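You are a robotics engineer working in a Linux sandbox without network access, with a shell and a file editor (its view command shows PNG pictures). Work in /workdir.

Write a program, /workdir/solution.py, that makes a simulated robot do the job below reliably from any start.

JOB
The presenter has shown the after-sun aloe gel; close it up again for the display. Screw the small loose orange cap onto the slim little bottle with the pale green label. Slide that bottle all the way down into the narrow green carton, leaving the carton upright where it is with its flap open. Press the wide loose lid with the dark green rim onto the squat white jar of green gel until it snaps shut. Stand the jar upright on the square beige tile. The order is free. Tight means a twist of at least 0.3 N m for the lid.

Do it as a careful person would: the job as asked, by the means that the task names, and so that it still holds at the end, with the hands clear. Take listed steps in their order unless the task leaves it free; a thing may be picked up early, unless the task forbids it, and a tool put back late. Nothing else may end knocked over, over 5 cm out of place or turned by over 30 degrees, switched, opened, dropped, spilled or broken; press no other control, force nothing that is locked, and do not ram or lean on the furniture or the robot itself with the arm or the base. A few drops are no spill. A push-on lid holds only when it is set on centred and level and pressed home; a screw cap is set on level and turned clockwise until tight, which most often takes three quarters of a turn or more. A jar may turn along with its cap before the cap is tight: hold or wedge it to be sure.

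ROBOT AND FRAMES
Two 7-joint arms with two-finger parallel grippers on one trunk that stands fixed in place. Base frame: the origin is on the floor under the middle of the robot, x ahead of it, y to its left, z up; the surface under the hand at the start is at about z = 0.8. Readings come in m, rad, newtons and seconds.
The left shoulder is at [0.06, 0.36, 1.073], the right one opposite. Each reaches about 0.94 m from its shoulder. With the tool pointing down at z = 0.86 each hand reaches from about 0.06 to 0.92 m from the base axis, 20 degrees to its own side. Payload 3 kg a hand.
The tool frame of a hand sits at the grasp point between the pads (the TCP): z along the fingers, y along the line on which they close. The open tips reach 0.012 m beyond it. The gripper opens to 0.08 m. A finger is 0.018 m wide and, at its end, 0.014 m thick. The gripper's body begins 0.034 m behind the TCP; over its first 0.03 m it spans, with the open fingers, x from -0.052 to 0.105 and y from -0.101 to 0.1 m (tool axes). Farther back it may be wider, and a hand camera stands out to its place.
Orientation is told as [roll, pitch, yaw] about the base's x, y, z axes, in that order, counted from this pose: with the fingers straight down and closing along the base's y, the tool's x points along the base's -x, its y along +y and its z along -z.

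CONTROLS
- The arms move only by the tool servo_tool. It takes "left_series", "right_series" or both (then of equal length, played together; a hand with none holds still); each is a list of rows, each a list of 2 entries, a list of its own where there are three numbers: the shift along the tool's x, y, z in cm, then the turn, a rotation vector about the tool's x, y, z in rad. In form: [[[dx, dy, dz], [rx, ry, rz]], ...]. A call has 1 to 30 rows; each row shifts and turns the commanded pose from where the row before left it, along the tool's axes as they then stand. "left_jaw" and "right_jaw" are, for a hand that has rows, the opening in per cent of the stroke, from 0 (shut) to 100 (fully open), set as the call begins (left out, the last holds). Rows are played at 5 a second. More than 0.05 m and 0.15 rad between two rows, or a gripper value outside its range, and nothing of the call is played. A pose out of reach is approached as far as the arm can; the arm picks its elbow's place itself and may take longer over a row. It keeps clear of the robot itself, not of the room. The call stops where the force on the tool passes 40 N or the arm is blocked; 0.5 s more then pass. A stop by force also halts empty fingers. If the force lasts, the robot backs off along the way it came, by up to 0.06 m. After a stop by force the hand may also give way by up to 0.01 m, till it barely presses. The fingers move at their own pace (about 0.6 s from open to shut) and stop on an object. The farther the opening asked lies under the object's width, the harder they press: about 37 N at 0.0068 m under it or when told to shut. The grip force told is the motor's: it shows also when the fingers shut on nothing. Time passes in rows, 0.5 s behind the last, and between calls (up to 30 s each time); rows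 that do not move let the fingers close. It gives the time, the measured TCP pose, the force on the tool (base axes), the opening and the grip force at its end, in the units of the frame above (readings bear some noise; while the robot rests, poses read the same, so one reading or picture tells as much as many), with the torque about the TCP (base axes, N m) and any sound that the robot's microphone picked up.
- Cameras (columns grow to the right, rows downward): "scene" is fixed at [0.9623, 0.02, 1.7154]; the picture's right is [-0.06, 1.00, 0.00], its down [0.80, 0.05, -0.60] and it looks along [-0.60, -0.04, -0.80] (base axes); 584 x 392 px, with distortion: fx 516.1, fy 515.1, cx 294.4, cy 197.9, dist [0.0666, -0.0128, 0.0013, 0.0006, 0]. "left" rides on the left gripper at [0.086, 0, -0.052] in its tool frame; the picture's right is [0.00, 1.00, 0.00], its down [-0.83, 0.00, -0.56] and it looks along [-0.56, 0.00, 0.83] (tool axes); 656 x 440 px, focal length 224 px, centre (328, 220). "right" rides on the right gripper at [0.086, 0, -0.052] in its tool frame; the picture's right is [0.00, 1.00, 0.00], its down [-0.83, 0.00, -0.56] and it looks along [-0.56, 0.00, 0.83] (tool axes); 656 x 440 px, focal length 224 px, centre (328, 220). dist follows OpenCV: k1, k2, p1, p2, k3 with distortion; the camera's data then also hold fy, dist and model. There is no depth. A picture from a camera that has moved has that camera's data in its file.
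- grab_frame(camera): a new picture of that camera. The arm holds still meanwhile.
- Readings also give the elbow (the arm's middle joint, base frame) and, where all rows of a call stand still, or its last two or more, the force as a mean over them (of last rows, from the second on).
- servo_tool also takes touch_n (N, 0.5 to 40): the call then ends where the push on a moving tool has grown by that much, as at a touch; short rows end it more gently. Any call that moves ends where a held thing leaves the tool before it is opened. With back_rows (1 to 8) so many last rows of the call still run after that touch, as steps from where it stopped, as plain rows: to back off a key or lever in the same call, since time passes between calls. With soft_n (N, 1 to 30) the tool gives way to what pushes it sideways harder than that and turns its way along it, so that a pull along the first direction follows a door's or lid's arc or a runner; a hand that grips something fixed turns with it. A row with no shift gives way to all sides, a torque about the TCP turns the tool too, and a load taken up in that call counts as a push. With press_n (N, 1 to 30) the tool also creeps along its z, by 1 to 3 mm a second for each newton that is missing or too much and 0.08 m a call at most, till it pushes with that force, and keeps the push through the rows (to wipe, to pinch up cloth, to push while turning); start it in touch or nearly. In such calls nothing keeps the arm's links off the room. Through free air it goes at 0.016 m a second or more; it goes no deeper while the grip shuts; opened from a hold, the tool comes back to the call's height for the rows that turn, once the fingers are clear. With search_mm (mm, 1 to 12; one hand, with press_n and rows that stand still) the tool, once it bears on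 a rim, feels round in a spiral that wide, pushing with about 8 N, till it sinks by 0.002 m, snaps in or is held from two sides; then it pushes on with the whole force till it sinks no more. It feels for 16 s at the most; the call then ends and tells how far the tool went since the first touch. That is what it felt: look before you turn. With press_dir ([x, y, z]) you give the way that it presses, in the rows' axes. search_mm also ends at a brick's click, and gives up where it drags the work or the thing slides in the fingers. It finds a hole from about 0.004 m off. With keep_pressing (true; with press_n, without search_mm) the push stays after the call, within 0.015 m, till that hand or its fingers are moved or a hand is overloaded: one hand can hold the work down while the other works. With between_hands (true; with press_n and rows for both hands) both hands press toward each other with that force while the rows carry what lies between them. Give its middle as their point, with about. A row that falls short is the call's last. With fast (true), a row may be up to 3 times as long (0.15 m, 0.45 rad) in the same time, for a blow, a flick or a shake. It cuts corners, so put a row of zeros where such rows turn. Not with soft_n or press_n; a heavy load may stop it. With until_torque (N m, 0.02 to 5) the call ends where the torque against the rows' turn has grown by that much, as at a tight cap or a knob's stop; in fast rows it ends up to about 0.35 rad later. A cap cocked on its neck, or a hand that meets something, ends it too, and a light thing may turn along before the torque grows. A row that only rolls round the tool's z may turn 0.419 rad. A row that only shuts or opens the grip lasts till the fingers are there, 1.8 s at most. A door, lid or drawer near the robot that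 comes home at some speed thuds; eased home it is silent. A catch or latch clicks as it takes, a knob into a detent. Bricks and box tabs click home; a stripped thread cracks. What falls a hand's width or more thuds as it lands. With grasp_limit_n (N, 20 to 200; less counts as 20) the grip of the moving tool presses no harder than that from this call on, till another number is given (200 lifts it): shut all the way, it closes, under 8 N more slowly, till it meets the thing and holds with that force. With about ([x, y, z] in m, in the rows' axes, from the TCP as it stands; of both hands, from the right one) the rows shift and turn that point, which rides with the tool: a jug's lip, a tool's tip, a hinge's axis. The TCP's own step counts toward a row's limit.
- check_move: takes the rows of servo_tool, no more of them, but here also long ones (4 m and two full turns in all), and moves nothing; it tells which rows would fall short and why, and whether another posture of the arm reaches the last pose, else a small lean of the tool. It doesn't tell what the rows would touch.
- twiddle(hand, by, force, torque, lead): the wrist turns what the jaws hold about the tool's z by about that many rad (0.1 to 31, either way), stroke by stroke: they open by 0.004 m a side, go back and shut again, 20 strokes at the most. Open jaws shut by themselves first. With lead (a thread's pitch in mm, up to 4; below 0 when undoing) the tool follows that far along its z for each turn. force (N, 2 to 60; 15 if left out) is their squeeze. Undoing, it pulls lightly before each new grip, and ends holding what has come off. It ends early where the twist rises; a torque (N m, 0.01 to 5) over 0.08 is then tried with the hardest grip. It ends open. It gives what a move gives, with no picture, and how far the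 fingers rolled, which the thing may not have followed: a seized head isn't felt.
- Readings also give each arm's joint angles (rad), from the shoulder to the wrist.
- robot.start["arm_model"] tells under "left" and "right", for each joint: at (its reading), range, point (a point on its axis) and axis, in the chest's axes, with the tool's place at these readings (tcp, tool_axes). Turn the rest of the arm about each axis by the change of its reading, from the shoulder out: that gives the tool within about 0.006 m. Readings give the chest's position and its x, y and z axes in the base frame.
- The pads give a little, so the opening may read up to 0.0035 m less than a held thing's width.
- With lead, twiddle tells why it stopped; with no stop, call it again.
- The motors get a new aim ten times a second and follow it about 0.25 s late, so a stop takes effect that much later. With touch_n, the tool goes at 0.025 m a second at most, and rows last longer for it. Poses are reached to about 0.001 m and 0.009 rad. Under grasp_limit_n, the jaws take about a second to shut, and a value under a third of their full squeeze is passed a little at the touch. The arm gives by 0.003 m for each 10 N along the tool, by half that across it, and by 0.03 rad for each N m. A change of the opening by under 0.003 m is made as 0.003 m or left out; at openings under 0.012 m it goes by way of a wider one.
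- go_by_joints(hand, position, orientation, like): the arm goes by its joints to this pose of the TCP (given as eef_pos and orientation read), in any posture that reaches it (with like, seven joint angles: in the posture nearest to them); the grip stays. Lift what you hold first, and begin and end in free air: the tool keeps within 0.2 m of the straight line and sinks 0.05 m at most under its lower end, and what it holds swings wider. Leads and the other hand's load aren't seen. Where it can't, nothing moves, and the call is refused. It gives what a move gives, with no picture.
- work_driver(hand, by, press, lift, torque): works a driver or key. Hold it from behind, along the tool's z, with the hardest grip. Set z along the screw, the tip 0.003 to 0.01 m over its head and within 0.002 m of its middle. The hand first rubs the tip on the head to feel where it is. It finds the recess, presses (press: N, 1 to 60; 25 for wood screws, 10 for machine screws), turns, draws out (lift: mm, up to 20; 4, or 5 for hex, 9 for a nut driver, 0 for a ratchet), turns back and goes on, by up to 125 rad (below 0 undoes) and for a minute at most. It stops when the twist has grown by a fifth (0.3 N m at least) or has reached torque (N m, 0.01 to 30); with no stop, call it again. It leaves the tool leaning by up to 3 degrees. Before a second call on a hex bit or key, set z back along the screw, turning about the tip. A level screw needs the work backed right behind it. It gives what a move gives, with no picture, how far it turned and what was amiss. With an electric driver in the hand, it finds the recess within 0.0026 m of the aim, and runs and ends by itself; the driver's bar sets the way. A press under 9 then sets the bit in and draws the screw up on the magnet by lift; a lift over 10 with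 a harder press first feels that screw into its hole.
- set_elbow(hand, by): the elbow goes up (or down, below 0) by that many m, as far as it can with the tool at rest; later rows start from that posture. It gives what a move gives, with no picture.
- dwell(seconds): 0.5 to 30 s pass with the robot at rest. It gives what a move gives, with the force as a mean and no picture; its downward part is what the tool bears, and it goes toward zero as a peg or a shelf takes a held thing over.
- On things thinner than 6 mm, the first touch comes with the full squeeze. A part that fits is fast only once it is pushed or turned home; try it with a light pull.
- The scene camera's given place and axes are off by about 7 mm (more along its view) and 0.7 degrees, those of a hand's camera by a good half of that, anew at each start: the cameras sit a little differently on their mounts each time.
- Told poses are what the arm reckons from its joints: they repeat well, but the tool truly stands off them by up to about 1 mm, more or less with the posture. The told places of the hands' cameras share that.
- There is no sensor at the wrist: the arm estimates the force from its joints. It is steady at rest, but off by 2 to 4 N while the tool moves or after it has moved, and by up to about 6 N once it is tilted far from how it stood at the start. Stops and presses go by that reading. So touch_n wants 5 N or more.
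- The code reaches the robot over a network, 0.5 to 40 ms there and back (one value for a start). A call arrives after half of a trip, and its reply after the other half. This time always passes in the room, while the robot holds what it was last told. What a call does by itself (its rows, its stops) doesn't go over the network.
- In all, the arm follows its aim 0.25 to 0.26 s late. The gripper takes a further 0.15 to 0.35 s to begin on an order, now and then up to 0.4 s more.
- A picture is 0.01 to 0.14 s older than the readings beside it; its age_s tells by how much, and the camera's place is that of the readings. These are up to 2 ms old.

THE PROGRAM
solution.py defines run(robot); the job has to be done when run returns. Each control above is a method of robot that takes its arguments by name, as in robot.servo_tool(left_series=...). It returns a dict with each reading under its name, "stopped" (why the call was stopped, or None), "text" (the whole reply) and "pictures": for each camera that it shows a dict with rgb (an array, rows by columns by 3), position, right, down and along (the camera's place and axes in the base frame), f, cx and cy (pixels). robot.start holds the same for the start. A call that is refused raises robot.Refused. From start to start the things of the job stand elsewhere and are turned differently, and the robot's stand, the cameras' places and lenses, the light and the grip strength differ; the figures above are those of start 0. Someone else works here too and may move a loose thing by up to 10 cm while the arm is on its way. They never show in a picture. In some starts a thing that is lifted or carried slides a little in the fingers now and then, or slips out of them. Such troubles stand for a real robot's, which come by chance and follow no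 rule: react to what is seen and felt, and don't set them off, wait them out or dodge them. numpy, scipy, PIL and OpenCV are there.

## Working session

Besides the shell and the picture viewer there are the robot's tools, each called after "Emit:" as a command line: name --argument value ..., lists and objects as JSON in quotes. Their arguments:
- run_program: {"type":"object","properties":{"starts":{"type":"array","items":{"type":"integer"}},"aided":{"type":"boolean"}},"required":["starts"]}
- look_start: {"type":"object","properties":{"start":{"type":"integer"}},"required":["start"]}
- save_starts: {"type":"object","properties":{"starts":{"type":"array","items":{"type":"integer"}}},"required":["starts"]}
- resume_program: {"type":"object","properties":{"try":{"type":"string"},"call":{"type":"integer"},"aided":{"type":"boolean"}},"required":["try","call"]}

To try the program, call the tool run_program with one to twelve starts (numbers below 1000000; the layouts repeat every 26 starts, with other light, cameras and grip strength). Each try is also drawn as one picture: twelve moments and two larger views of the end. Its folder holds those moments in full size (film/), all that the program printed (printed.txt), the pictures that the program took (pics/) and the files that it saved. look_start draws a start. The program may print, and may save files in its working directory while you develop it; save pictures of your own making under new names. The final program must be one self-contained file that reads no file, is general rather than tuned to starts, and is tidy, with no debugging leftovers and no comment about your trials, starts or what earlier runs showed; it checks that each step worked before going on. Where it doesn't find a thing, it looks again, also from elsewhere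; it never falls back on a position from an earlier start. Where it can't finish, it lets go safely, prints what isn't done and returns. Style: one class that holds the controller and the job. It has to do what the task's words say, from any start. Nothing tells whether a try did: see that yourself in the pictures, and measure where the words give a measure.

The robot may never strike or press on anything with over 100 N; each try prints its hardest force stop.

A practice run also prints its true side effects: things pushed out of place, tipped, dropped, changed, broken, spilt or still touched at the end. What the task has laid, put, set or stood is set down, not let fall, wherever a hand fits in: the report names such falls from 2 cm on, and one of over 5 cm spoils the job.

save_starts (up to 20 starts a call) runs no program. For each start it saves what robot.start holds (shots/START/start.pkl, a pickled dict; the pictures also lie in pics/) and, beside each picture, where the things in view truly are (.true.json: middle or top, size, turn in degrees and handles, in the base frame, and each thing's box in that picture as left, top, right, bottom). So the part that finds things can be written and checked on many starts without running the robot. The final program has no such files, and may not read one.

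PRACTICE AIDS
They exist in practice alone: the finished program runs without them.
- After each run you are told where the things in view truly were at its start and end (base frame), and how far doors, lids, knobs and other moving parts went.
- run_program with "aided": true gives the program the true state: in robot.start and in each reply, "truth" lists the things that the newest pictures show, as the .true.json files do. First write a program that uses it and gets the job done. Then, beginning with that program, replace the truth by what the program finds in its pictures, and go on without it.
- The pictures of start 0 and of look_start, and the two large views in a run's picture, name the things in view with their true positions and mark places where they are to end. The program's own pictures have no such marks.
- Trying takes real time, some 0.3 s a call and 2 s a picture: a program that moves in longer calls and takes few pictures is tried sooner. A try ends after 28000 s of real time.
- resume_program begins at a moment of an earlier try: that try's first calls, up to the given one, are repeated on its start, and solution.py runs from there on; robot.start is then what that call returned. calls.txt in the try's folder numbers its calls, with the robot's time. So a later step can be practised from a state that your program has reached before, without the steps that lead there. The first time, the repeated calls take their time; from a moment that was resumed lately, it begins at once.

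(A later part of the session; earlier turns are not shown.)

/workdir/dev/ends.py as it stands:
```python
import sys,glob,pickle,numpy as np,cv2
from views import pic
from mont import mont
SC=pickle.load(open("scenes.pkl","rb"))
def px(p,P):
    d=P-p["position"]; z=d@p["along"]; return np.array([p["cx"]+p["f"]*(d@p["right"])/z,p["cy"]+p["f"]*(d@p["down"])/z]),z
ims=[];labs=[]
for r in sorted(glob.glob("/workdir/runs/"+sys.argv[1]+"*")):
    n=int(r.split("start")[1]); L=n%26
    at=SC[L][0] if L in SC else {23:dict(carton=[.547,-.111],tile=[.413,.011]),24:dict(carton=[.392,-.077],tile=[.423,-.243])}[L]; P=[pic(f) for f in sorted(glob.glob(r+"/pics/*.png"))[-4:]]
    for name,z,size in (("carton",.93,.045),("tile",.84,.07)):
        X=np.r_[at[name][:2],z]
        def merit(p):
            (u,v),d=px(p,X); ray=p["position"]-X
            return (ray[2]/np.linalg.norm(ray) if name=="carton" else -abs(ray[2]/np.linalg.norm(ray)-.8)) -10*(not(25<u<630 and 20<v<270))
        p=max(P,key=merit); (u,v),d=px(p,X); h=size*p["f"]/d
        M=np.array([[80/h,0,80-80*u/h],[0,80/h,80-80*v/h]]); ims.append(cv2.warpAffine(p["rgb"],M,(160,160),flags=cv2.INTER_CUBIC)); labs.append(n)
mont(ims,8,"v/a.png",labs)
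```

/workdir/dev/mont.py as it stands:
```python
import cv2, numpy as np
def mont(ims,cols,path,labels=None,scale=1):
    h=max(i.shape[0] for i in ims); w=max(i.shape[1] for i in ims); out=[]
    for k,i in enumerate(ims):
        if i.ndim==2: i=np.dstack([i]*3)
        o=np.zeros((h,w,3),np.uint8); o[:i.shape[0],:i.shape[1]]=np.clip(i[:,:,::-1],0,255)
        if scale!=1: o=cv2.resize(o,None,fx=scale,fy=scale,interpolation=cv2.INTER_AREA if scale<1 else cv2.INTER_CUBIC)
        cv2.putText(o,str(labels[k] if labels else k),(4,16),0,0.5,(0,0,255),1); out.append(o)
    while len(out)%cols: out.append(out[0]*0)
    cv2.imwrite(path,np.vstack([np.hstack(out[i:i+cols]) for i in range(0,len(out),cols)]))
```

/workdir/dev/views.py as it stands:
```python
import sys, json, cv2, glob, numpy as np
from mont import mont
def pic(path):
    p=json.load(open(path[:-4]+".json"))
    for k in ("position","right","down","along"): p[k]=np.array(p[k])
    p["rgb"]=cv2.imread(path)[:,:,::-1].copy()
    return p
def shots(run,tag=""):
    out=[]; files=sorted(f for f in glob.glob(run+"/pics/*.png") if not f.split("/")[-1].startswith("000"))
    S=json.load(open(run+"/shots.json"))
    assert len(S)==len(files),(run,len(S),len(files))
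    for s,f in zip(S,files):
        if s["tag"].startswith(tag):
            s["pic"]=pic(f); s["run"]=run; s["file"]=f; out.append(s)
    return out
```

Emit:
run_program --starts '[3100,3101,3102,3103,3104,3105,3106,3107,3108,3109,3110,3111]'

```text
start 3100: the program ran to its end; ended at 188 s after 118 calls; force stops 0; side effects: none; picture: runs/052_start3100/film.png
truly, at the start (base frame, m): aloe gel bottle middle [0.558, 0.324, 0.861], turned -131.0 degrees; gel carton top [0.464, 0.083, 0.802], turned -39.0 degrees; aloe gel jar middle [0.437, -0.029, 0.825], turned -38.0 degrees; swatch tile middle [0.479, -0.346, 0.806], turned -173.0 degrees; gel carton tuck flap middle [0.5, 0.128, 0.95], turned to 19.5 degrees (shut 0.0, open 80.0); gel carton lid middle [0.489, 0.114, 0.94], turned to 170.0 degrees (shut 0.0, open 170.0); lid middle [0.43, 0.28, 0.808], turned -90.0 degrees; gel carton middle [0.464, 0.083, 0.868], turned -39.0 degrees; pink shuttlecock middle [0.718, -0.116, 0.821], turned -41.0 degrees; blue shuttlecock middle [0.705, -0.218, 0.821], turned 25.0 degrees; face mask box lid middle [0.954, -0.055, 1.005], turned to -0.0 degrees (shut 0.0, open 170.0); lid middle [0.6, -0.04, 0.805], turned -90.0 degrees; face mask sachet middle [0.798, 0.01, 0.807]; face mask sachet middle [0.8, 0.01, 0.802]; diving mask middle [0.767, -0.386, 0.85], turned -90.0 degrees; face mask box middle [0.954, -0.055, 0.902], turned -89.0 degrees
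truly, at the end (base frame, m): aloe gel bottle middle [0.464, 0.083, 0.863], turned 118.0 degrees; gel carton top [0.464, 0.083, 0.802], turned -39.0 degrees; aloe gel jar middle [0.479, -0.344, 0.837], turned -77.0 degrees; swatch tile middle [0.479, -0.346, 0.806], turned -173.0 degrees; water mist bottle trigger middle [0.53, -0.619, 0.98], turned to -0.0 degrees (shut 0.0, open 20.0); water mist bottle middle [0.53, -0.65, 0.912], turned -90.0 degrees; makeup brush middle [0.37, -0.58, 0.816], turned -70.0 degrees; lid middle [0.479, -0.344, 0.86], turned -118.0 degrees
truly, parts that move: gel carton tuck flap turns from 0 (shut) to 80 (open) degrees: 19.5 at the start, 19.5 to 19.7 on the way, 19.7 at the end; gel carton lid turns from 0 (shut) to 170 (open) degrees: 170 at the start, 170 to 170 on the way, 170 at the end; face mask box lid turns from 0 (shut) to 170 (open) degrees: -0 at the start, -0 to -0 on the way, -0 at the end; water mist bottle trigger turns from 0 (shut) to 20 (open) degrees: -0 at the start, -0 to -0 on the way, -0 at the end; body mask box lid turns from 0 (shut) to 170 (open) degrees: -0 at the start, -0 to -0 on the way, -0 at the end

start 3101: the program ran to its end; ended at 214 s after 134 calls; force stops 0; side effects: none; picture: runs/052_start3101/film.png
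truly, at the start (base frame, m): aloe gel bottle middle [0.427, 0.18, 0.861], turned -95.0 degrees; gel carton top [0.375, 0.066, 0.802], turned -22.0 degrees; aloe gel jar middle [0.497, -0.015, 0.825], turned 115.0 degrees; swatch tile middle [0.451, -0.254, 0.806], turned 50.0 degrees; gel carton tuck flap middle [0.397, 0.119, 0.95], turned to 19.5 degrees (shut 0.0, open 80.0); gel carton lid middle [0.39, 0.103, 0.94], turned to 170.0 degrees (shut 0.0, open 170.0); lid middle [0.43, 0.28, 0.808], turned -90.0 degrees; gel carton middle [0.375, 0.066, 0.868], turned -22.0 degrees; lid middle [0.6, -0.04, 0.805], turned -90.0 degrees; blue shuttlecock middle [0.705, -0.218, 0.821], turned 25.0 degrees; pink shuttlecock middle [0.718, -0.116, 0.821], turned -41.0 degrees; face mask sachet middle [0.77, 0.202, 0.802]; blue badminton racket middle [0.811, 0.334, 0.814], turned 110.0 degrees; diving mask middle [0.767, -0.386, 0.85], turned -90.0 degrees; face mask sachet middle [0.762, 0.085, 0.804]; face mask box lid middle [0.954, -0.055, 1.005], turned to -0.0 degrees (shut 0.0, open 170.0)
truly, at the end (base frame, m): aloe gel bottle middle [0.375, 0.068, 0.863], turned -163.0 degrees; gel carton top [0.375, 0.066, 0.802], turned -22.0 degrees; aloe gel jar middle [0.449, -0.256, 0.837], turned 105.0 degrees; swatch tile middle [0.451, -0.254, 0.806], turned 50.0 degrees; water mist bottle trigger middle [0.53, -0.619, 0.98], turned to -0.0 degrees (shut 0.0, open 20.0); water mist bottle middle [0.53, -0.65, 0.912], turned -90.0 degrees; makeup brush middle [0.37, -0.58, 0.816], turned -70.0 degrees
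truly, parts that move: gel carton tuck flap turns from 0 (shut) to 80 (open) degrees: 19.5 at the start, 19.5 to 19.5 on the way, 19.5 at the end; gel carton lid turns from 0 (shut) to 170 (open) degrees: 170 at the start, 170 to 170 on the way, 170 at the end; face mask box lid turns from 0 (shut) to 170 (open) degrees: -0 at the start, -0 to -0 on the way, -0 at the end; water mist bottle trigger turns from 0 (shut) to 20 (open) degrees: -0 at the start, -0 to -0 on the way, -0 at the end; body mask box lid turns from 0 (shut) to 170 (open) degrees: -0 at the start, -0 to -0 on the way, -0 at the end

start 3102: the program ran to its end; ended at 433 s after 249 calls; force stops 0; side effects: none; picture: runs/052_start3102/film.png
truly, at the start (base frame, m): aloe gel bottle middle [0.445, -0.084, 0.861], turned -64.0 degrees; gel carton top [0.415, 0.065, 0.802], turned 174.0 degrees; aloe gel jar middle [0.431, 0.153, 0.825], turned 28.0 degrees; swatch tile middle [0.597, -0.199, 0.806], turned -24.0 degrees; blue shuttlecock middle [0.755, -0.218, 0.821], turned 25.0 degrees; lid middle [0.48, 0.28, 0.808], turned -90.0 degrees; gel carton lid middle [0.411, 0.025, 0.94], turned to 170.0 degrees (shut 0.0, open 170.0); pink shuttlecock middle [0.768, -0.116, 0.821], turned -41.0 degrees; gel carton tuck flap middle [0.409, 0.008, 0.95], turned to 19.5 degrees (shut 0.0, open 80.0); lid middle [0.65, -0.04, 0.805], turned -90.0 degrees; gel carton middle [0.415, 0.065, 0.868], turned 174.0 degrees; diving mask middle [0.817, -0.386, 0.85], turned -90.0 degrees; snorkel middle [0.836, -0.396, 0.824], turned -90.0 degrees; face mask box lid middle [1.004, -0.055, 1.005], turned to -0.0 degrees (shut 0.0, open 170.0); face mask sachet middle [0.848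, 0.01, 0.807]; face mask sachet middle [0.82, 0.202, 0.802]
truly, at the end (base frame, m): aloe gel bottle middle [0.417, 0.064, 0.863], turned 125.0 degrees; gel carton top [0.415, 0.065, 0.802], turned 174.0 degrees; aloe gel jar middle [0.598, -0.201, 0.837], turned -60.0 degrees; swatch tile middle [0.597, -0.199, 0.806], turned -24.0 degrees; water mist bottle trigger middle [0.58, -0.619, 0.98], turned to -0.0 degrees (shut 0.0, open 20.0); makeup brush middle [0.42, -0.58, 0.816], turned -70.0 degrees; water mist bottle middle [0.58, -0.65, 0.912], turned -90.0 degrees
truly, parts that move: gel carton lid turns from 0 (shut) to 170 (open) degrees: 170 at the start, 170 to 170 on the way, 170 at the end; gel carton tuck flap turns from 0 (shut) to 80 (open) degrees: 19.5 at the start, 19.5 to 19.7 on the way, 19.7 at the end; face mask box lid turns from 0 (shut) to 170 (open) degrees: -0 at the start, -0 to -0 on the way, -0 at the end; water mist bottle trigger turns from 0 (shut) to 20 (open) degrees: -0 at the start, -0 to -0 on the way, -0 at the end
Setback: the bottle slipped out of the left hand
Setback: the bottle slipped out of the left hand
Setback: the cap slipped out of the left hand
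Setback: the capped bottle slipped out of the left hand

start 3103: the program ran to its end; ended at 257 s after 158 calls; force stops 0; side effects: none; picture: runs/052_start3103/film.png
truly, at the start (base frame, m): aloe gel bottle middle [0.53, 0.058, 0.861], turned 23.0 degrees; gel carton top [0.491, 0.218, 0.802], turned -120.0 degrees; aloe gel jar middle [0.57, 0.13, 0.825], turned 96.0 degrees; swatch tile middle [0.549, -0.299, 0.806], turned 111.0 degrees; gel carton tuck flap middle [0.541, 0.189, 0.95], turned to 19.5 degrees (shut 0.0, open 80.0); gel carton lid middle [0.526, 0.198, 0.94], turned to 170.0 degrees (shut 0.0, open 170.0); gel carton middle [0.491, 0.218, 0.868], turned -120.0 degrees; lid middle [0.6, -0.04, 0.805], turned -90.0 degrees; pink shuttlecock middle [0.718, -0.116, 0.821], turned -41.0 degrees; blue shuttlecock middle [0.705, -0.218, 0.821], turned 25.0 degrees; blue badminton racket middle [0.811, 0.334, 0.814], turned 110.0 degrees; face mask sachet middle [0.77, 0.202, 0.802]; face mask box lid middle [0.954, -0.055, 1.005], turned to -0.0 degrees (shut 0.0, open 170.0); face mask sachet middle [0.835, 0.172, 0.814]; face mask sachet middle [0.798, 0.01, 0.807]; face mask sachet middle [0.8, 0.01, 0.802]
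truly, at the end (base frame, m): gel carton top [0.491, 0.218, 0.802], turned -120.0 degrees; aloe gel jar middle [0.55, -0.298, 0.837], turned 79.0 degrees; swatch tile middle [0.549, -0.299, 0.806], turned 111.0 degrees; water mist bottle trigger middle [0.53, -0.619, 0.98], turned to -0.0 degrees (shut 0.0, open 20.0); water mist bottle middle [0.53, -0.65, 0.912], turned -90.0 degrees; makeup brush middle [0.37, -0.58, 0.816], turned -70.0 degrees
truly, parts that move: gel carton tuck flap turns from 0 (shut) to 80 (open) degrees: 19.5 at the start, 19.5 to 19.5 on the way, 19.5 at the end; gel carton lid turns from 0 (shut) to 170 (open) degrees: 170 at the start, 170 to 170 on the way, 170 at the end; face mask box lid turns from 0 (shut) to 170 (open) degrees: -0 at the start, -0 to -0 on the way, -0 at the end; water mist bottle trigger turns from 0 (shut) to 20 (open) degrees: -0 at the start, -0 to -0 on the way, -0 at the end; body mask box lid turns from 0 (shut) to 170 (open) degrees: -0 at the start, -0 to -0 on the way, -0 at the end

start 3104: the program ran to its end; ended at 196 s after 119 calls; force stops 0; side effects: none; picture: runs/052_start3104/film.png
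truly, at the start (base frame, m): aloe gel bottle middle [0.582, 0.23, 0.861], turned -16.0 degrees; gel carton top [0.422, -0.04, 0.802], turned -154.0 degrees; aloe gel jar middle [0.382, 0.137, 0.825], turned -136.0 degrees; swatch tile middle [0.472, -0.147, 0.806], turned -84.0 degrees; gel carton tuck flap middle [0.447, -0.092, 0.95], turned to 19.5 degrees (shut 0.0, open 80.0); blue shuttlecock middle [0.705, -0.168, 0.821], turned 25.0 degrees; pink shuttlecock middle [0.718, -0.066, 0.821], turned -41.0 degrees; gel carton lid middle [0.44, -0.076, 0.94], turned to 170.0 degrees (shut 0.0, open 170.0); face mask box lid middle [0.954, -0.005, 1.005], turned to -0.0 degrees (shut 0.0, open 170.0); diving mask middle [0.767, -0.336, 0.85], turned -90.0 degrees; lid middle [0.6, 0.01, 0.805], turned -90.0 degrees; snorkel middle [0.786, -0.346, 0.824], turned -90.0 degrees; gel carton middle [0.422, -0.04, 0.868], turned -154.0 degrees; face mask box middle [0.954, -0.005, 0.902], turned -89.0 degrees; face mask sachet middle [0.798, 0.06, 0.807]; face mask sachet middle [0.8, 0.06, 0.802]
truly, at the end (base frame, m): aloe gel bottle middle [0.423, -0.04, 0.863], turned -126.0 degrees; gel carton top [0.422, -0.04, 0.802], turned -154.0 degrees; aloe gel jar middle [0.463, -0.158, 0.837], turned -117.0 degrees; swatch tile middle [0.472, -0.147, 0.806], turned -84.0 degrees; water mist bottle trigger middle [0.53, -0.569, 0.98], turned to -0.0 degrees (shut 0.0, open 20.0); water mist bottle middle [0.53, -0.6, 0.912], turned -90.0 degrees; makeup brush middle [0.37, -0.53, 0.816], turned -70.0 degrees
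truly, parts that move: gel carton tuck flap turns from 0 (shut) to 80 (open) degrees: 19.5 at the start, 19.5 to 19.7 on the way, 19.7 at the end; gel carton lid turns from 0 (shut) to 170 (open) degrees: 170 at the start, 170 to 170 on the way, 170 at the end; face mask box lid turns from 0 (shut) to 170 (open) degrees: -0 at the start, -0 to -0 on the way, -0 at the end; body mask box lid turns from 0 (shut) to 170 (open) degrees: -0 at the start, -0 to -0 on the way, -0 at the end; water mist bottle trigger turns from 0 (shut) to 20 (open) degrees: -0 at the start, -0 to -0 on the way, -0 at the end

start 3105: the program ran to its end; ended at 255 s after 156 calls; force stops 0; side effects: none; picture: runs/052_start3105/film.png
truly, at the start (base frame, m): aloe gel bottle middle [0.454, 0.102, 0.861], turned 104.0 degrees; gel carton top [0.413, 0.043, 0.802], turned -74.0 degrees; aloe gel jar middle [0.532, 0.264, 0.825], turned 165.0 degrees; swatch tile middle [0.342, -0.066, 0.806], turned -174.0 degrees; gel carton tuck flap middle [0.469, 0.059, 0.95], turned to 19.5 degrees (shut 0.0, open 80.0); gel carton lid middle [0.452, 0.054, 0.94], turned to 170.0 degrees (shut 0.0, open 170.0); pink shuttlecock middle [0.668, -0.116, 0.821], turned -41.0 degrees; lid middle [0.55, -0.04, 0.805], turned -90.0 degrees; blue shuttlecock middle [0.655, -0.218, 0.821], turned 25.0 degrees; gel carton middle [0.413, 0.043, 0.868], turned -74.0 degrees; face mask box lid middle [0.904, -0.055, 1.005], turned to -0.0 degrees (shut 0.0, open 170.0); face mask sachet middle [0.748, 0.01, 0.807]; face mask sachet middle [0.75, 0.01, 0.802]; diving mask middle [0.717, -0.385, 0.85], turned -90.0 degrees; lid middle [0.38, 0.28, 0.808], turned -90.0 degrees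; face mask sachet middle [0.712, 0.085, 0.804]
truly, at the end (base frame, m): aloe gel bottle middle [0.413, 0.045, 0.863], turned 131.0 degrees; gel carton top [0.413, 0.043, 0.802], turned -74.0 degrees; aloe gel jar middle [0.344, -0.065, 0.837], turned 173.0 degrees; swatch tile middle [0.342, -0.066, 0.806], turned -174.0 degrees; water mist bottle trigger middle [0.48, -0.619, 0.98], turned to -0.0 degrees (shut 0.0, open 20.0); water mist bottle middle [0.48, -0.65, 0.912], turned -90.0 degrees; makeup brush middle [0.32, -0.58, 0.816], turned -70.0 degrees
truly, parts that move: gel carton tuck flap turns from 0 (shut) to 80 (open) degrees: 19.5 at the start, 19.5 to 19.5 on the way, 19.5 at the end; gel carton lid turns from 0 (shut) to 170 (open) degrees: 170 at the start, 170 to 170 on the way, 170 at the end; face mask box lid turns from 0 (shut) to 170 (open) degrees: -0 at the start, -0 to -0 on the way, -0 at the end; water mist bottle trigger turns from 0 (shut) to 20 (open) degrees: -0 at the start, -0 to -0 on the way, -0 at the end; body mask box lid turns from 0 (shut) to 170 (open) degrees: -0 at the start, -0 to -0 on the way, -0 at the end

start 3106: the program ran to its end; ended at 234 s after 146 calls; force stops 0; side effects: none; picture: runs/052_start3106/film.png
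truly, at the start (base frame, m): aloe gel bottle middle [0.384, 0.022, 0.861], turned 108.0 degrees; gel carton top [0.454, -0.28, 0.802], turned 162.0 degrees; aloe gel jar middle [0.491, 0.257, 0.825], turned -87.0 degrees; swatch tile middle [0.314, -0.265, 0.806], turned 139.0 degrees; gel carton lid middle [0.441, -0.318, 0.94], turned to 170.0 degrees (shut 0.0, open 170.0); gel carton tuck flap middle [0.436, -0.335, 0.95], turned to 19.5 degrees (shut 0.0, open 80.0); gel carton middle [0.454, -0.28, 0.868], turned 162.0 degrees; blue shuttlecock middle [0.655, -0.268, 0.821], turned 25.0 degrees; pink shuttlecock middle [0.668, -0.166, 0.821], turned -41.0 degrees; lid middle [0.55, -0.09, 0.805], turned -90.0 degrees; lid middle [0.38, 0.23, 0.808], turned -90.0 degrees; face mask sachet middle [0.72, 0.152, 0.802]; blue badminton racket middle [0.761, 0.284, 0.814], turned 110.0 degrees; diving mask middle [0.716, -0.436, 0.85], turned -90.0 degrees; face mask sachet middle [0.785, 0.122, 0.814]; snorkel middle [0.736, -0.446, 0.824], turned -90.0 degrees
truly, at the end (base frame, m): gel carton top [0.454, -0.279, 0.802], turned 162.0 degrees; aloe gel jar middle [0.326, -0.272, 0.837], turned -110.0 degrees; swatch tile middle [0.314, -0.265, 0.806], turned 139.0 degrees; water mist bottle trigger middle [0.48, -0.669, 0.98], turned to -0.0 degrees (shut 0.0, open 20.0); gel carton tuck flap middle [0.436, -0.334, 0.95], turned to 19.7 degrees (shut 0.0, open 80.0); gel carton lid middle [0.441, -0.317, 0.94], turned to 170.0 degrees (shut 0.0, open 170.0); water mist bottle middle [0.48, -0.7, 0.912], turned -90.0 degrees; makeup brush middle [0.32, -0.63, 0.816], turned -70.0 degrees; lid middle [0.453, -0.279, 0.919], turned -31.0 degrees; lid middle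 [0.326, -0.272, 0.86], turned -84.0 degrees
truly, parts that move: gel carton lid turns from 0 (shut) to 170 (open) degrees: 170 at the start, 170 to 170 on the way, 170 at the end; gel carton tuck flap turns from 0 (shut) to 80 (open) degrees: 19.5 at the start, 19.5 to 19.7 on the way, 19.7 at the end; body mask box lid turns from 0 (shut) to 170 (open) degrees: -0 at the start, -0 to -0 on the way, -0 at the end; face mask box lid turns from 0 (shut) to 170 (open) degrees: -0 at the start, -0 to -0 on the way, -0 at the end; water mist bottle trigger turns from 0 (shut) to 20 (open) degrees: -0 at the start, -0 to -0 on the way, -0 at the end

start 3107: the program ran to its end; ended at 228 s after 142 calls; force stops 0; side effects: none; picture: runs/052_start3107/film.png
truly, at the start (base frame, m): aloe gel bottle middle [0.47, 0.097, 0.861], turned -54.0 degrees; gel carton top [0.538, -0.196, 0.802], turned 169.0 degrees; aloe gel jar middle [0.503, 0.308, 0.825], turned -173.0 degrees; swatch tile middle [0.451, -0.355, 0.806], turned -60.0 degrees; gel carton tuck flap middle [0.527, -0.253, 0.95], turned to 19.5 degrees (shut 0.0, open 80.0); gel carton lid middle [0.531, -0.236, 0.94], turned to 170.0 degrees (shut 0.0, open 170.0); gel carton middle [0.538, -0.196, 0.868], turned 169.0 degrees; lid middle [0.38, 0.28, 0.808], turned -90.0 degrees; blue shuttlecock middle [0.655, -0.218, 0.821], turned 25.0 degrees; pink shuttlecock middle [0.668, -0.116, 0.821], turned -41.0 degrees; face mask sachet middle [0.72, 0.202, 0.802]; diving mask middle [0.717, -0.386, 0.85], turned -90.0 degrees; blue badminton racket middle [0.761, 0.334, 0.814], turned 110.0 degrees; lid middle [0.55, -0.04, 0.805], turned -90.0 degrees; snorkel middle [0.736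, -0.396, 0.824], turned -90.0 degrees; face mask box lid middle [0.904, -0.055, 1.005], turned to -0.0 degrees (shut 0.0, open 170.0)
truly, at the end (base frame, m): gel carton top [0.538, -0.196, 0.802], turned 169.0 degrees; aloe gel jar middle [0.45, -0.357, 0.837], turned 134.0 degrees; swatch tile middle [0.451, -0.355, 0.806], turned -60.0 degrees; water mist bottle trigger middle [0.48, -0.619, 0.98], turned to -0.0 degrees (shut 0.0, open 20.0); water mist bottle middle [0.48, -0.65, 0.912], turned -90.0 degrees; makeup brush middle [0.32, -0.58, 0.816], turned -70.0 degrees; lid middle [0.45, -0.357, 0.86], turned -119.0 degrees; gel carton tuck flap middle [0.527, -0.253, 0.95], turned to 19.5 degrees (shut 0.0, open 80.0)
truly, parts that move: gel carton tuck flap turns from 0 (shut) to 80 (open) degrees: 19.5 at the start, 19.5 to 19.5 on the way, 19.5 at the end; gel carton lid turns from 0 (shut) to 170 (open) degrees: 170 at the start, 170 to 170 on the way, 170 at the end; face mask box lid turns from 0 (shut) to 170 (open) degrees: -0 at the start, -0 to -0 on the way, -0 at the end; body mask box lid turns from 0 (shut) to 170 (open) degrees: -0 at the start, -0 to -0 on the way, -0 at the end; water mist bottle trigger turns from 0 (shut) to 20 (open) degrees: -0 at the start, -0 to -0 on the way, -0 at the end

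start 3108: the program ran to its end; ended at 186 s after 117 calls; force stops 0; side effects: none; picture: runs/052_start3108/film.png
truly, at the start (base frame, m): aloe gel bottle middle [0.51, 0.238, 0.861], turned -79.0 degrees; gel carton top [0.409, 0.08, 0.802], turned 76.0 degrees; aloe gel jar middle [0.504, 0.033, 0.825], turned 104.0 degrees; swatch tile middle [0.33, -0.19, 0.806], turned 57.0 degrees; gel carton lid middle [0.37, 0.09, 0.94], turned to 170.0 degrees (shut 0.0, open 170.0); gel carton tuck flap middle [0.353, 0.094, 0.95], turned to 19.5 degrees (shut 0.0, open 80.0); gel carton middle [0.409, 0.08, 0.868], turned 76.0 degrees; lid middle [0.55, -0.09, 0.805], turned -90.0 degrees; pink shuttlecock middle [0.668, -0.166, 0.821], turned -41.0 degrees; blue badminton racket middle [0.761, 0.284, 0.814], turned 110.0 degrees; lid middle [0.38, 0.23, 0.808], turned -90.0 degrees; red badminton racket middle [0.807, 0.457, 0.81], turned -86.0 degrees; blue shuttlecock middle [0.655, -0.268, 0.821], turned 25.0 degrees; pink rugby ball middle [0.738, 0.674, 0.852], turned -87.0 degrees; face mask sachet middle [0.712, 0.035, 0.804]; face mask sachet middle [0.748, -0.04, 0.807]
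truly, at the end (base frame, m): aloe gel bottle middle [0.407, 0.08, 0.863], turned 128.0 degrees; gel carton top [0.408, 0.079, 0.802], turned 74.0 degrees; aloe gel jar middle [0.332, -0.192, 0.837], turned 34.0 degrees; swatch tile middle [0.33, -0.19, 0.806], turned 57.0 degrees; water mist bottle trigger middle [0.48, -0.669, 0.98], turned to -0.0 degrees (shut 0.0, open 20.0); water mist bottle middle [0.48, -0.7, 0.912], turned -90.0 degrees; makeup brush middle [0.32, -0.63, 0.816], turned -70.0 degrees; kitchen scale tare button middle [0.279, 0.765, 0.819], slid to -0.0 (shut 0.0, open 0.002)
truly, parts that move: gel carton lid turns from 0 (shut) to 170 (open) degrees: 170 at the start, 170 to 170 on the way, 170 at the end; gel carton tuck flap turns from 0 (shut) to 80 (open) degrees: 19.5 at the start, 19.5 to 19.6 on the way, 19.6 at the end; body mask box lid turns from 0 (shut) to 170 (open) degrees: -0 at the start, -0 to -0 on the way, -0 at the end; water mist bottle trigger turns from 0 (shut) to 20 (open) degrees: -0 at the start, -0 to -0 on the way, -0 at the end; face mask box lid turns from 0 (shut) to 170 (open) degrees: -0 at the start, -0 to -0 on the way, -0 at the end; kitchen scale tare button slides from 0 (shut) to 2 (open) mm: -0 at the start, -0 to -0 on the way, -0 at the end

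start 3109: the program ran to its end; ended at 301 s after 194 calls; force stops 0; side effects: none; picture: runs/052_start3109/film.png
truly, at the start (base frame, m): aloe gel bottle middle [0.557, 0.206, 0.861], turned -82.0 degrees; gel carton top [0.407, -0.034, 0.802], turned 65.0 degrees; aloe gel jar middle [0.532, 0.073, 0.825], turned 27.0 degrees; swatch tile middle [0.395, -0.38, 0.806], turned 39.0 degrees; pink shuttlecock middle [0.718, -0.166, 0.821], turned -41.0 degrees; lid middle [0.6, -0.09, 0.805], turned -90.0 degrees; blue shuttlecock middle [0.705, -0.268, 0.821], turned 25.0 degrees; gel carton middle [0.407, -0.034, 0.868], turned 65.0 degrees; lid middle [0.43, 0.23, 0.808], turned -90.0 degrees; face mask sachet middle [0.798, -0.04, 0.807]; face mask box lid middle [0.954, -0.105, 1.005], turned to -0.0 degrees (shut 0.0, open 170.0); face mask sachet middle [0.8, -0.04, 0.802]; diving mask middle [0.766, -0.436, 0.85], turned -90.0 degrees; face mask sachet middle [0.762, 0.035, 0.804]; blue badminton racket middle [0.811, 0.284, 0.814], turned 110.0 degrees; face mask sachet middle [0.77, 0.152, 0.802]
truly, at the end (base frame, m): aloe gel bottle middle [0.407, -0.033, 0.863], turned 144.0 degrees; gel carton top [0.407, -0.034, 0.802], turned 65.0 degrees; aloe gel jar middle [0.396, -0.381, 0.837], turned -26.0 degrees; swatch tile middle [0.395, -0.38, 0.806], turned 39.0 degrees; water mist bottle trigger middle [0.53, -0.669, 0.98], turned to -0.0 degrees (shut 0.0, open 20.0); lid middle [0.396, -0.381, 0.86], turned -100.0 degrees; water mist bottle middle [0.53, -0.7, 0.912], turned -90.0 degrees; makeup brush middle [0.37, -0.63, 0.816], turned -70.0 degrees
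truly, parts that move: face mask box lid turns from 0 (shut) to 170 (open) degrees: -0 at the start, -0 to -0 on the way, -0 at the end; water mist bottle trigger turns from 0 (shut) to 20 (open) degrees: -0 at the start, -0 to -0 on the way, -0 at the end; gel carton tuck flap turns from 0 (shut) to 80 (open) degrees: 19.5 at the start, 19.5 to 19.5 on the way, 19.5 at the end; gel carton lid turns from 0 (shut) to 170 (open) degrees: 170 at the start, 170 to 170 on the way, 170 at the end; kitchen scale tare button slides from 0 (shut) to 2 (open) mm: -0 at the start, -0 to -0 on the way, -0 at the end
Setback: the lid does not go over the rim

start 3110: the program ran to its end; ended at 201 s after 124 calls; force stops 0; side effects: none; picture: runs/052_start3110/film.png
truly, at the start (base frame, m): aloe gel bottle middle [0.57, 0.237, 0.861], turned -164.0 degrees; gel carton top [0.396, 0.043, 0.802], turned 97.0 degrees; aloe gel jar middle [0.405, 0.241, 0.825], turned -55.0 degrees; swatch tile middle [0.435, -0.113, 0.806], turned -140.0 degrees; gel carton lid middle [0.356, 0.038, 0.94], turned to 170.0 degrees (shut 0.0, open 170.0); gel carton middle [0.396, 0.043, 0.868], turned 97.0 degrees; lid middle [0.6, 0.01, 0.805], turned -90.0 degrees; blue shuttlecock middle [0.705, -0.168, 0.821], turned 25.0 degrees; pink shuttlecock middle [0.718, -0.066, 0.821], turned -41.0 degrees; lid middle [0.43, 0.33, 0.808], turned -90.0 degrees; diving mask middle [0.767, -0.336, 0.85], turned -90.0 degrees; face mask sachet middle [0.798, 0.06, 0.807]; face mask sachet middle [0.8, 0.06, 0.802]
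truly, at the end (base frame, m): aloe gel bottle middle [0.396, 0.045, 0.863], turned 98.0 degrees; gel carton top [0.396, 0.043, 0.802], turned 97.0 degrees; aloe gel jar middle [0.434, -0.111, 0.837], turned -71.0 degrees; swatch tile middle [0.435, -0.113, 0.806], turned -140.0 degrees; water mist bottle trigger middle [0.53, -0.569, 0.98], turned to -0.0 degrees (shut 0.0, open 20.0); water mist bottle middle [0.53, -0.6, 0.912], turned -90.0 degrees; makeup brush middle [0.37, -0.53, 0.816], turned -70.0 degrees
truly, parts that move: gel carton lid turns from 0 (shut) to 170 (open) degrees: 170 at the start, 170 to 170 on the way, 170 at the end; body mask box lid turns from 0 (shut) to 170 (open) degrees: -0 at the start, -0 to -0 on the way, -0 at the end; gel carton tuck flap turns from 0 (shut) to 80 (open) degrees: 19.5 at the start, 19.5 to 19.5 on the way, 19.5 at the end; water mist bottle trigger turns from 0 (shut) to 20 (open) degrees: -0 at the start, -0 to -0 on the way, -0 at the end; face mask box lid turns from 0 (shut) to 170 (open) degrees: -0 at the start, -0 to -0 on the way, -0 at the end

start 3111: the program ran to its end; ended at 197 s after 121 calls; force stops 0; side effects: none; picture: runs/052_start3111/film.png
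truly, at the start (base frame, m): aloe gel bottle middle [0.571, 0.298, 0.861], turned 33.0 degrees; gel carton top [0.41, 0.174, 0.802], turned 147.0 degrees; aloe gel jar middle [0.468, 0.026, 0.825], turned -135.0 degrees; swatch tile middle [0.468, -0.302, 0.806], turned 174.0 degrees; blue shuttlecock middle [0.755, -0.218, 0.821], turned 25.0 degrees; lid middle [0.48, 0.28, 0.808], turned -90.0 degrees; pink shuttlecock middle [0.768, -0.116, 0.821], turned -41.0 degrees; gel carton lid middle [0.388, 0.14, 0.94], turned to 170.0 degrees (shut 0.0, open 170.0); gel carton middle [0.41, 0.174, 0.868], turned 147.0 degrees; lid middle [0.65, -0.04, 0.805], turned -90.0 degrees; diving mask middle [0.817, -0.385, 0.85], turned -90.0 degrees; snorkel middle [0.836, -0.396, 0.824], turned -90.0 degrees; face mask sachet middle [0.82, 0.202, 0.802]; blue badminton racket middle [0.861, 0.334, 0.814], turned 110.0 degrees; face mask box lid middle [1.004, -0.055, 1.005], turned to -0.0 degrees (shut 0.0, open 170.0); face mask sachet middle [0.848, 0.01, 0.807]
truly, at the end (base frame, m): aloe gel bottle middle [0.41, 0.174, 0.863], turned -22.0 degrees; gel carton top [0.41, 0.175, 0.802], turned 147.0 degrees; aloe gel jar middle [0.468, -0.303, 0.837], turned 140.0 degrees; swatch tile middle [0.468, -0.302, 0.806], turned 175.0 degrees; water mist bottle trigger middle [0.58, -0.619, 0.98], turned to -0.0 degrees (shut 0.0, open 20.0); makeup brush middle [0.42, -0.58, 0.816], turned -70.0 degrees; water mist bottle middle [0.58, -0.65, 0.912], turned -90.0 degrees; lid middle [0.468, -0.303, 0.86], turned -121.0 degrees
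truly, parts that move: gel carton lid turns from 0 (shut) to 170 (open) degrees: 170 at the start, 170 to 170 on the way, 170 at the end; face mask box lid turns from 0 (shut) to 170 (open) degrees: -0 at the start, -0 to -0 on the way, -0 at the end; water mist bottle trigger turns from 0 (shut) to 20 (open) degrees: -0 at the start, -0 to -0 on the way, -0 at the end; gel carton tuck flap turns from 0 (shut) to 80 (open) degrees: 19.5 at the start, 19.5 to 19.7 on the way, 19.7 at the end; body mask box lid turns from 0 (shut) to 170 (open) degrees: -0 at the start, -0 to -0 on the way, -0 at the end
```

```bash
cd /workdir/dev; python ends.py 052; cat sq.py; grep -c . ../runs/052_*/printed.txt
```

```text
import sys,glob,os
r=glob.glob("/workdir/runs/"+sys.argv[1]+"*")[0]
pics=[os.path.basename(f)[:-4] for f in sorted(glob.glob(r+"/pics/*.png")) if "/000" not in f]; k=0; last=0; out=[]
for l in open(r+"/calls.txt"):
    w=l.split()
    if not w or not w[0].isdigit(): continue
    t=float(w[1])
    if w[-1]=="grab_frame": out.append(f"[#{w[0]} t{t:.0f} {pics[k]}]"); k+=1
    else: out.append(f"{t-last:.1f}")
    last=t
print(" ".join(out))
../runs/052_start3100/printed.txt:0
../runs/052_start3101/printed.txt:0
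../runs/052_start3102/printed.txt:4
../runs/052_start3103/printed.txt:0
../runs/052_start3104/printed.txt:0
../runs/052_start3105/printed.txt:0
../runs/052_start3106/printed.txt:0
../runs/052_start3107/printed.txt:0
../runs/052_start3108/printed.txt:0
../runs/052_start3109/printed.txt:1
../runs/052_start3110/printed.txt:0
../runs/052_start3111/printed.txt:0
```

View /workdir/dev/v/a.png

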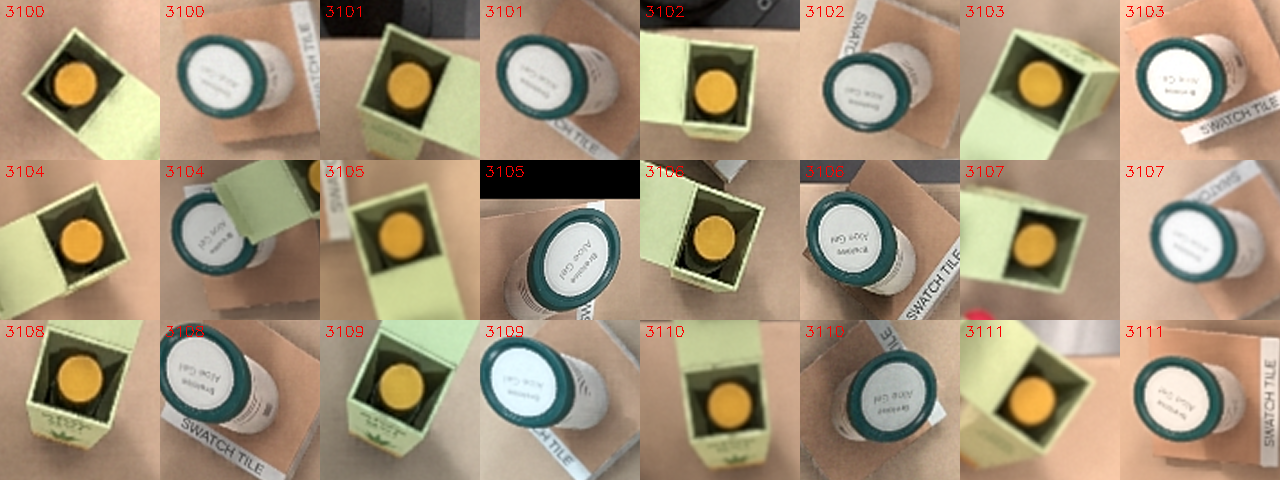

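View /workdir/runs/052_start3102/film.png

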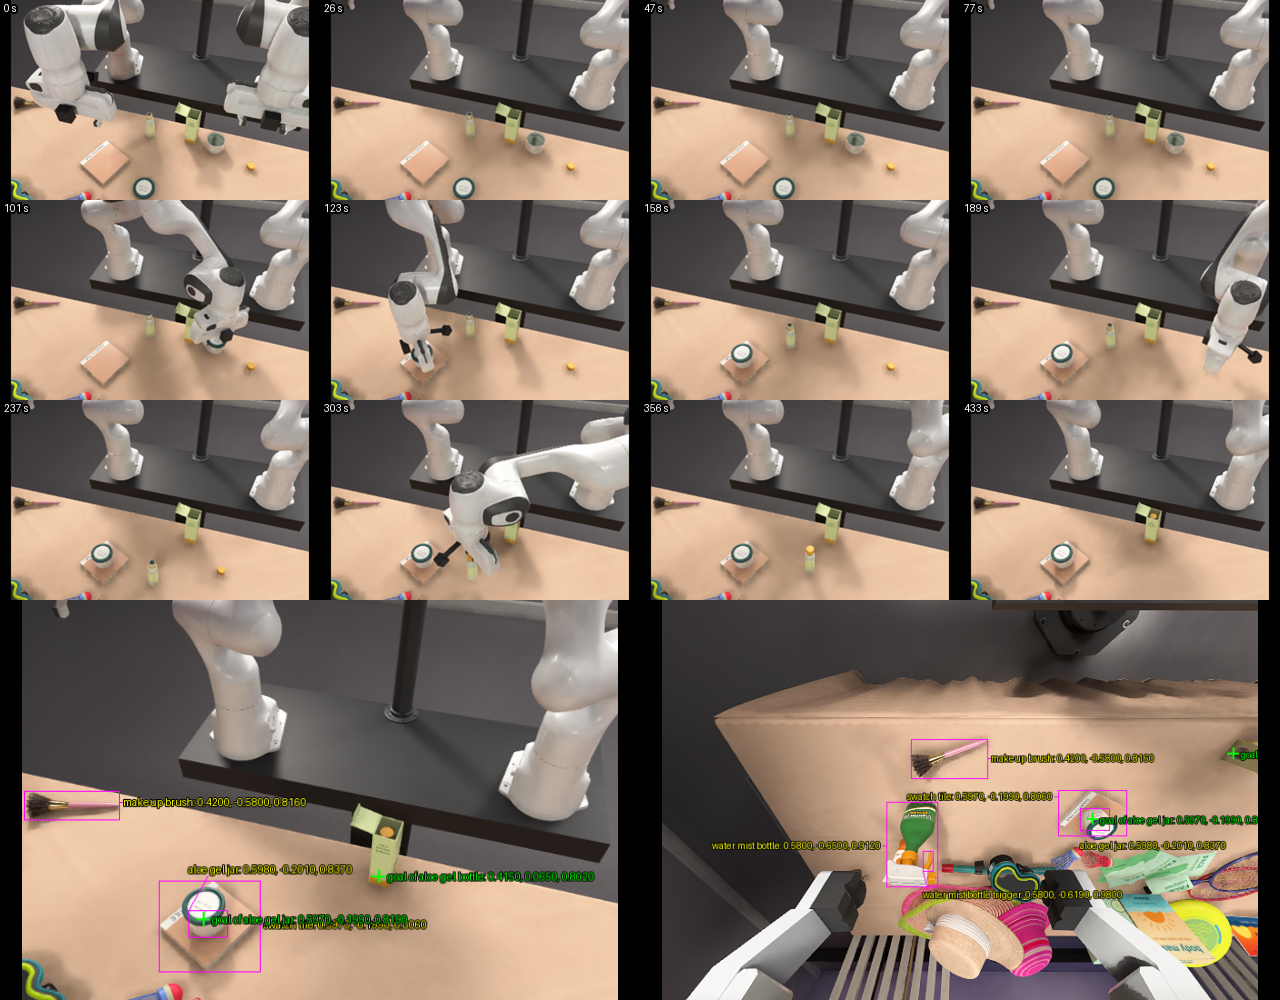

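View /workdir/runs/052_start3109/film.png

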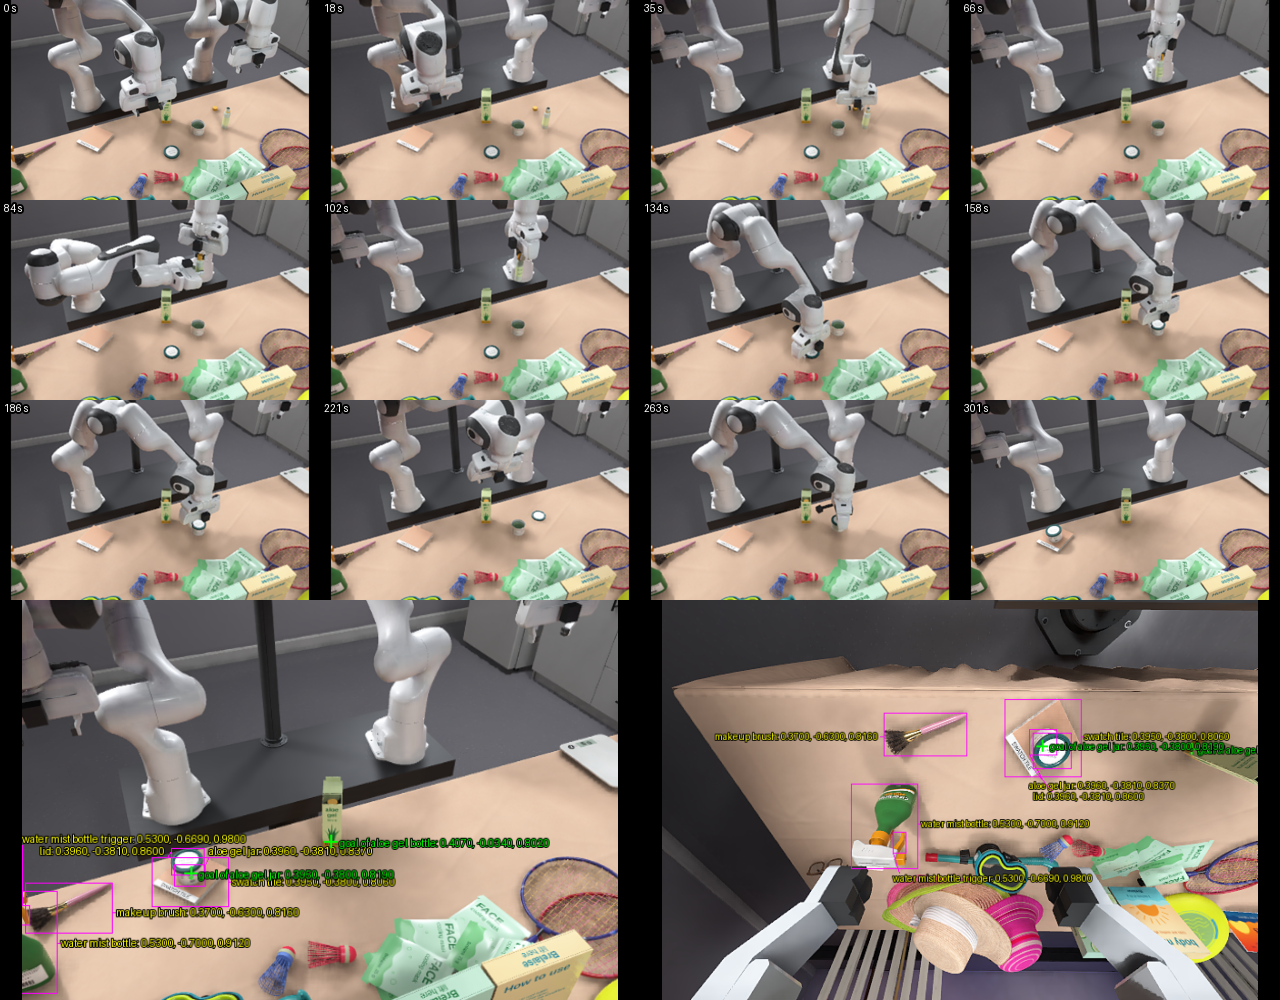

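```bash
cd /workdir/dev; python sq.py 052_start3109; echo; python sq.py 049_start3098; echo; python sq.py 052_start3102
```

```text
2.8 3.0 1.5 2.2 [#5 t10 006_left] 2.5 [#7 t12 009_left] 3.0 0.8 2.1 [#11 t18 014_right] 2.6 [#13 t21 016_right] 3.2 3.6 2.7 [#17 t30 022_left] 1.9 [#19 t32 024_left] 1.8 1.5 1.8 1.2 0.9 [#25 t39 031_left] 4.6 [#27 t44 034_left] 1.3 1.8 0.7 6.6 2.7 1.5 [#34 t59 042_left] [#35 t59 043_left] 7.3 [#37 t66 046_left] 1.1 0.7 5.0 1.3 1.4 1.5 0.9 1.0 0.9 1.0 1.0 1.1 1.0 0.9 1.0 0.9 0.7 1.3 1.5 1.1 0.7 1.7 1.5 1.6 4.9 1.8 [#64 t104 079_left] 1.8 5.4 1.2 1.5 1.6 1.3 3.5 3.0 3.4 [#74 t126 092_right] 1.8 [#76 t128 094_right] 1.4 1.5 0.8 1.6 1.2 0.9 [#83 t136 102_right] 2.8 [#85 t138 104_right] 1.4 1.0 1.1 1.4 1.1 1.2 1.2 1.2 1.1 1.3 1.1 1.4 1.1 1.4 1.1 1.2 1.1 1.2 1.1 1.3 1.1 1.2 1.1 1.3 1.2 1.3 1.1 1.3 1.1 1.1 1.2 1.1 1.2 1.2 1.1 1.3 1.1 1.2 1.1 1.3 1.8 [#127 t188 152_right] 3.6 4.2 1.2 1.5 1.2 0.9 1.6 4.9 1.3 2.2 [#138 t210 165_left] 1.9 [#140 t212 167_left] 3.1 1.5 2.1 [#144 t219 171_right] 1.9 [#146 t221 174_right] 3.1 7.6 4.7 [#150 t236 179_right] 2.0 [#152 t238 181_right] 1.6 1.5 1.6 1.2 0.9 [#158 t245 187_right] 2.4 [#160 t248 189_right] 1.3 1.5 1.0 0.9 0.9 0.8 1.2 1.9 1.6 0.7 1.6 1.8 5.2 [#174 t268 205_right] 1.8 4.4 1.2 1.6 1.1 0.9 1.4 1.7 0.7 2.2 [#185 t285 217_left] 1.9 [#187 t287 219_left] 3.8 0.8 2.9 [#191 t294 224_right] 2.6 [#193 t297 226_right] 3.8

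1.3 3.5 2.5 0.7 2.9 [#6 t11 007_left] 3.1 [#8 t14 010_left] 3.8 1.5 2.1 [#12 t22 015_right] 2.3 [#14 t24 017_right] 3.2 4.1 3.0 [#18 t34 023_left] 2.2 [#20 t36 025_left] 1.7 1.5 1.6 1.2 0.9 [#26 t44 032_left] 5.3 [#28 t49 035_left] 1.4 2.0 0.8 6.5 2.8 1.5 [#35 t64 043_left] [#36 t64 044_left] 7.2 0.9 [#39 t72 048_left] 1.3 0.7 5.7 2.3 1.4 1.4 0.9 0.9 1.0 0.9 1.0 0.9 0.9 1.0 0.9 1.0 0.8 1.2 1.5 1.2 0.7 1.6 1.6 2.5 5.0 2.7 [#66 t113 081_left] 2.2 5.3 1.2 1.4 1.2 1.3 4.9 5.6 4.5 [#76 t141 094_right] 1.8 [#78 t143 096_right] 1.4 1.6 1.4 1.1 1.0 [#84 t149 103_right] 2.5 4.1 1.3 1.5 1.1 0.9 0.8 2.3 [#93 t164 113_right] 1.7 [#95 t165 116_right] 1.3 1.5 1.6 1.2 0.9 [#101 t172 122_right] 3.4 [#103 t175 125_right] 1.3 1.4 1.2 1.2 1.3 1.4 1.2 1.2 1.2 1.5 1.2 1.3 1.2 1.4 1.2 1.3 1.1 1.2 1.2 1.2 1.2 1.5 1.2 1.4 1.2 1.4 1.2 1.2 1.4 1.2 1.2 1.2 1.2 1.5 1.1 1.4 1.1 1.4 1.2 1.4 1.7 [#145 t228 171_right] 3.5 4.3 2.0 1.4 1.2 0.9 1.5 4.0 2.3 2.1 [#156 t251 184_left] 1.8 [#158 t253 186_left] 3.0 0.7 2.2 [#162 t259 190_right] 2.0 [#164 t261 193_right] 3.8 7.1 4.7 [#168 t276 198_right] 1.7 [#170 t278 200_right] 1.6 1.5 1.6 1.2 0.9 [#176 t285 206_right] 2.4 [#178 t288 208_right] 1.2 1.6 1.1 1.7 0.9 0.9 1.0 0.7 1.2 1.6 1.1 0.7 1.6 1.7 5.6 [#194 t310 226_right] 2.1 4.4 1.2 1.3 0.9 0.9 1.4 3.5 0.8 2.1 [#205 t329 238_left] 1.8 [#207 t331 240_left] 3.2 0.7 2.2 [#211 t337 244_right] 1.8 [#213 t338 246_right] 3.1

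2.8 2.3 0.7 2.9 [#5 t9 006_left] 3.1 [#7 t12 009_left] 3.8 0.7 2.9 [#11 t19 014_right] 2.5 [#13 t22 016_right] 3.8 4.5 4.0 [#17 t34 022_left] 1.7 [#19 t36 024_left] 1.7 1.6 1.8 1.2 1.2 3.5 1.5 2.2 [#28 t51 035_left] 2.6 [#30 t53 038_left] 3.8 1.5 2.9 [#34 t61 043_right] 2.6 [#36 t64 046_right] 3.9 9.4 3.9 0.7 [#41 t82 052_right] 2.0 [#43 t84 055_right] 2.1 1.6 1.6 1.1 1.0 [#49 t91 062_right] 4.9 [#51 t96 065_right] 1.7 1.6 0.9 1.0 0.9 0.7 1.2 1.5 1.1 0.7 1.7 1.7 5.5 [#65 t116 082_right] 2.4 4.1 1.3 1.5 0.9 0.9 1.3 2.8 3.2 1.5 [#76 t136 095_left] 2.0 3.2 [#79 t142 099_left] 1.6 [#81 t143 101_left] 1.8 1.6 1.1 1.1 1.0 [#87 t150 108_left] 2.0 1.1 3.6 1.5 2.9 [#93 t161 115_left] 2.6 [#95 t164 117_left] 3.0 0.8 2.9 [#99 t170 122_right] 2.6 [#101 t173 124_right] 3.8 12.2 [#104 t189 129_left] 1.9 2.8 [#107 t194 132_left] 1.6 [#109 t195 134_left] 1.7 1.5 1.9 1.1 0.9 [#115 t202 141_left] 2.5 3.5 1.3 1.8 1.1 1.1 0.8 2.3 [#124 t217 151_left] 2.1 [#126 t219 153_left] 1.6 1.6 1.6 1.1 1.0 [#132 t226 160_left] 3.2 1.3 3.5 3.3 1.9 2.4 [#139 t241 168_left] 1.9 [#141 t243 170_left] 3.8 1.5 2.9 [#145 t252 175_right] 2.6 [#147 t254 177_right] 3.8 14.4 [#150 t272 181_left] 1.7 1.5 [#153 t276 184_left] 2.1 [#155 t278 186_left] 1.7 1.6 1.1 1.1 0.9 [#161 t284 192_left] 3.5 [#163 t288 195_left] 1.5 2.0 0.8 6.5 2.7 1.6 [#170 t303 202_left] [#171 t303 203_left] 7.5 0.9 [#174 t311 207_left] 1.5 1.5 4.9 0.7 1.5 1.4 1.3 0.9 1.1 0.9 0.9 0.9 1.0 0.9 0.9 1.1 0.9 0.7 1.3 1.3 1.1 0.7 1.7 1.1 2.5 5.1 1.6 3.4 1.5 2.9 [#205 t358 241_left] 2.6 [#207 t361 243_left] 3.1 1.5 2.9 1.4 [#212 t370 248_right] 1.8 [#214 t372 250_right] 3.2 8.8 4.3 [#218 t388 255_left] 1.3 [#220 t390 257_left] 1.3 1.5 1.1 1.1 1.0 [#226 t396 264_left] [#227 t396 265_left] 2.4 [#229 t398 267_left] 1.7 5.3 1.3 1.5 1.0 1.1 3.9 1.3 2.1 [#239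 t417 278_left] 1.8 [#241 t419 280_left] 3.0 0.8 2.1 [#245 t425 284_right] 1.9 [#247 t427 286_right] 3.9 2.5
```

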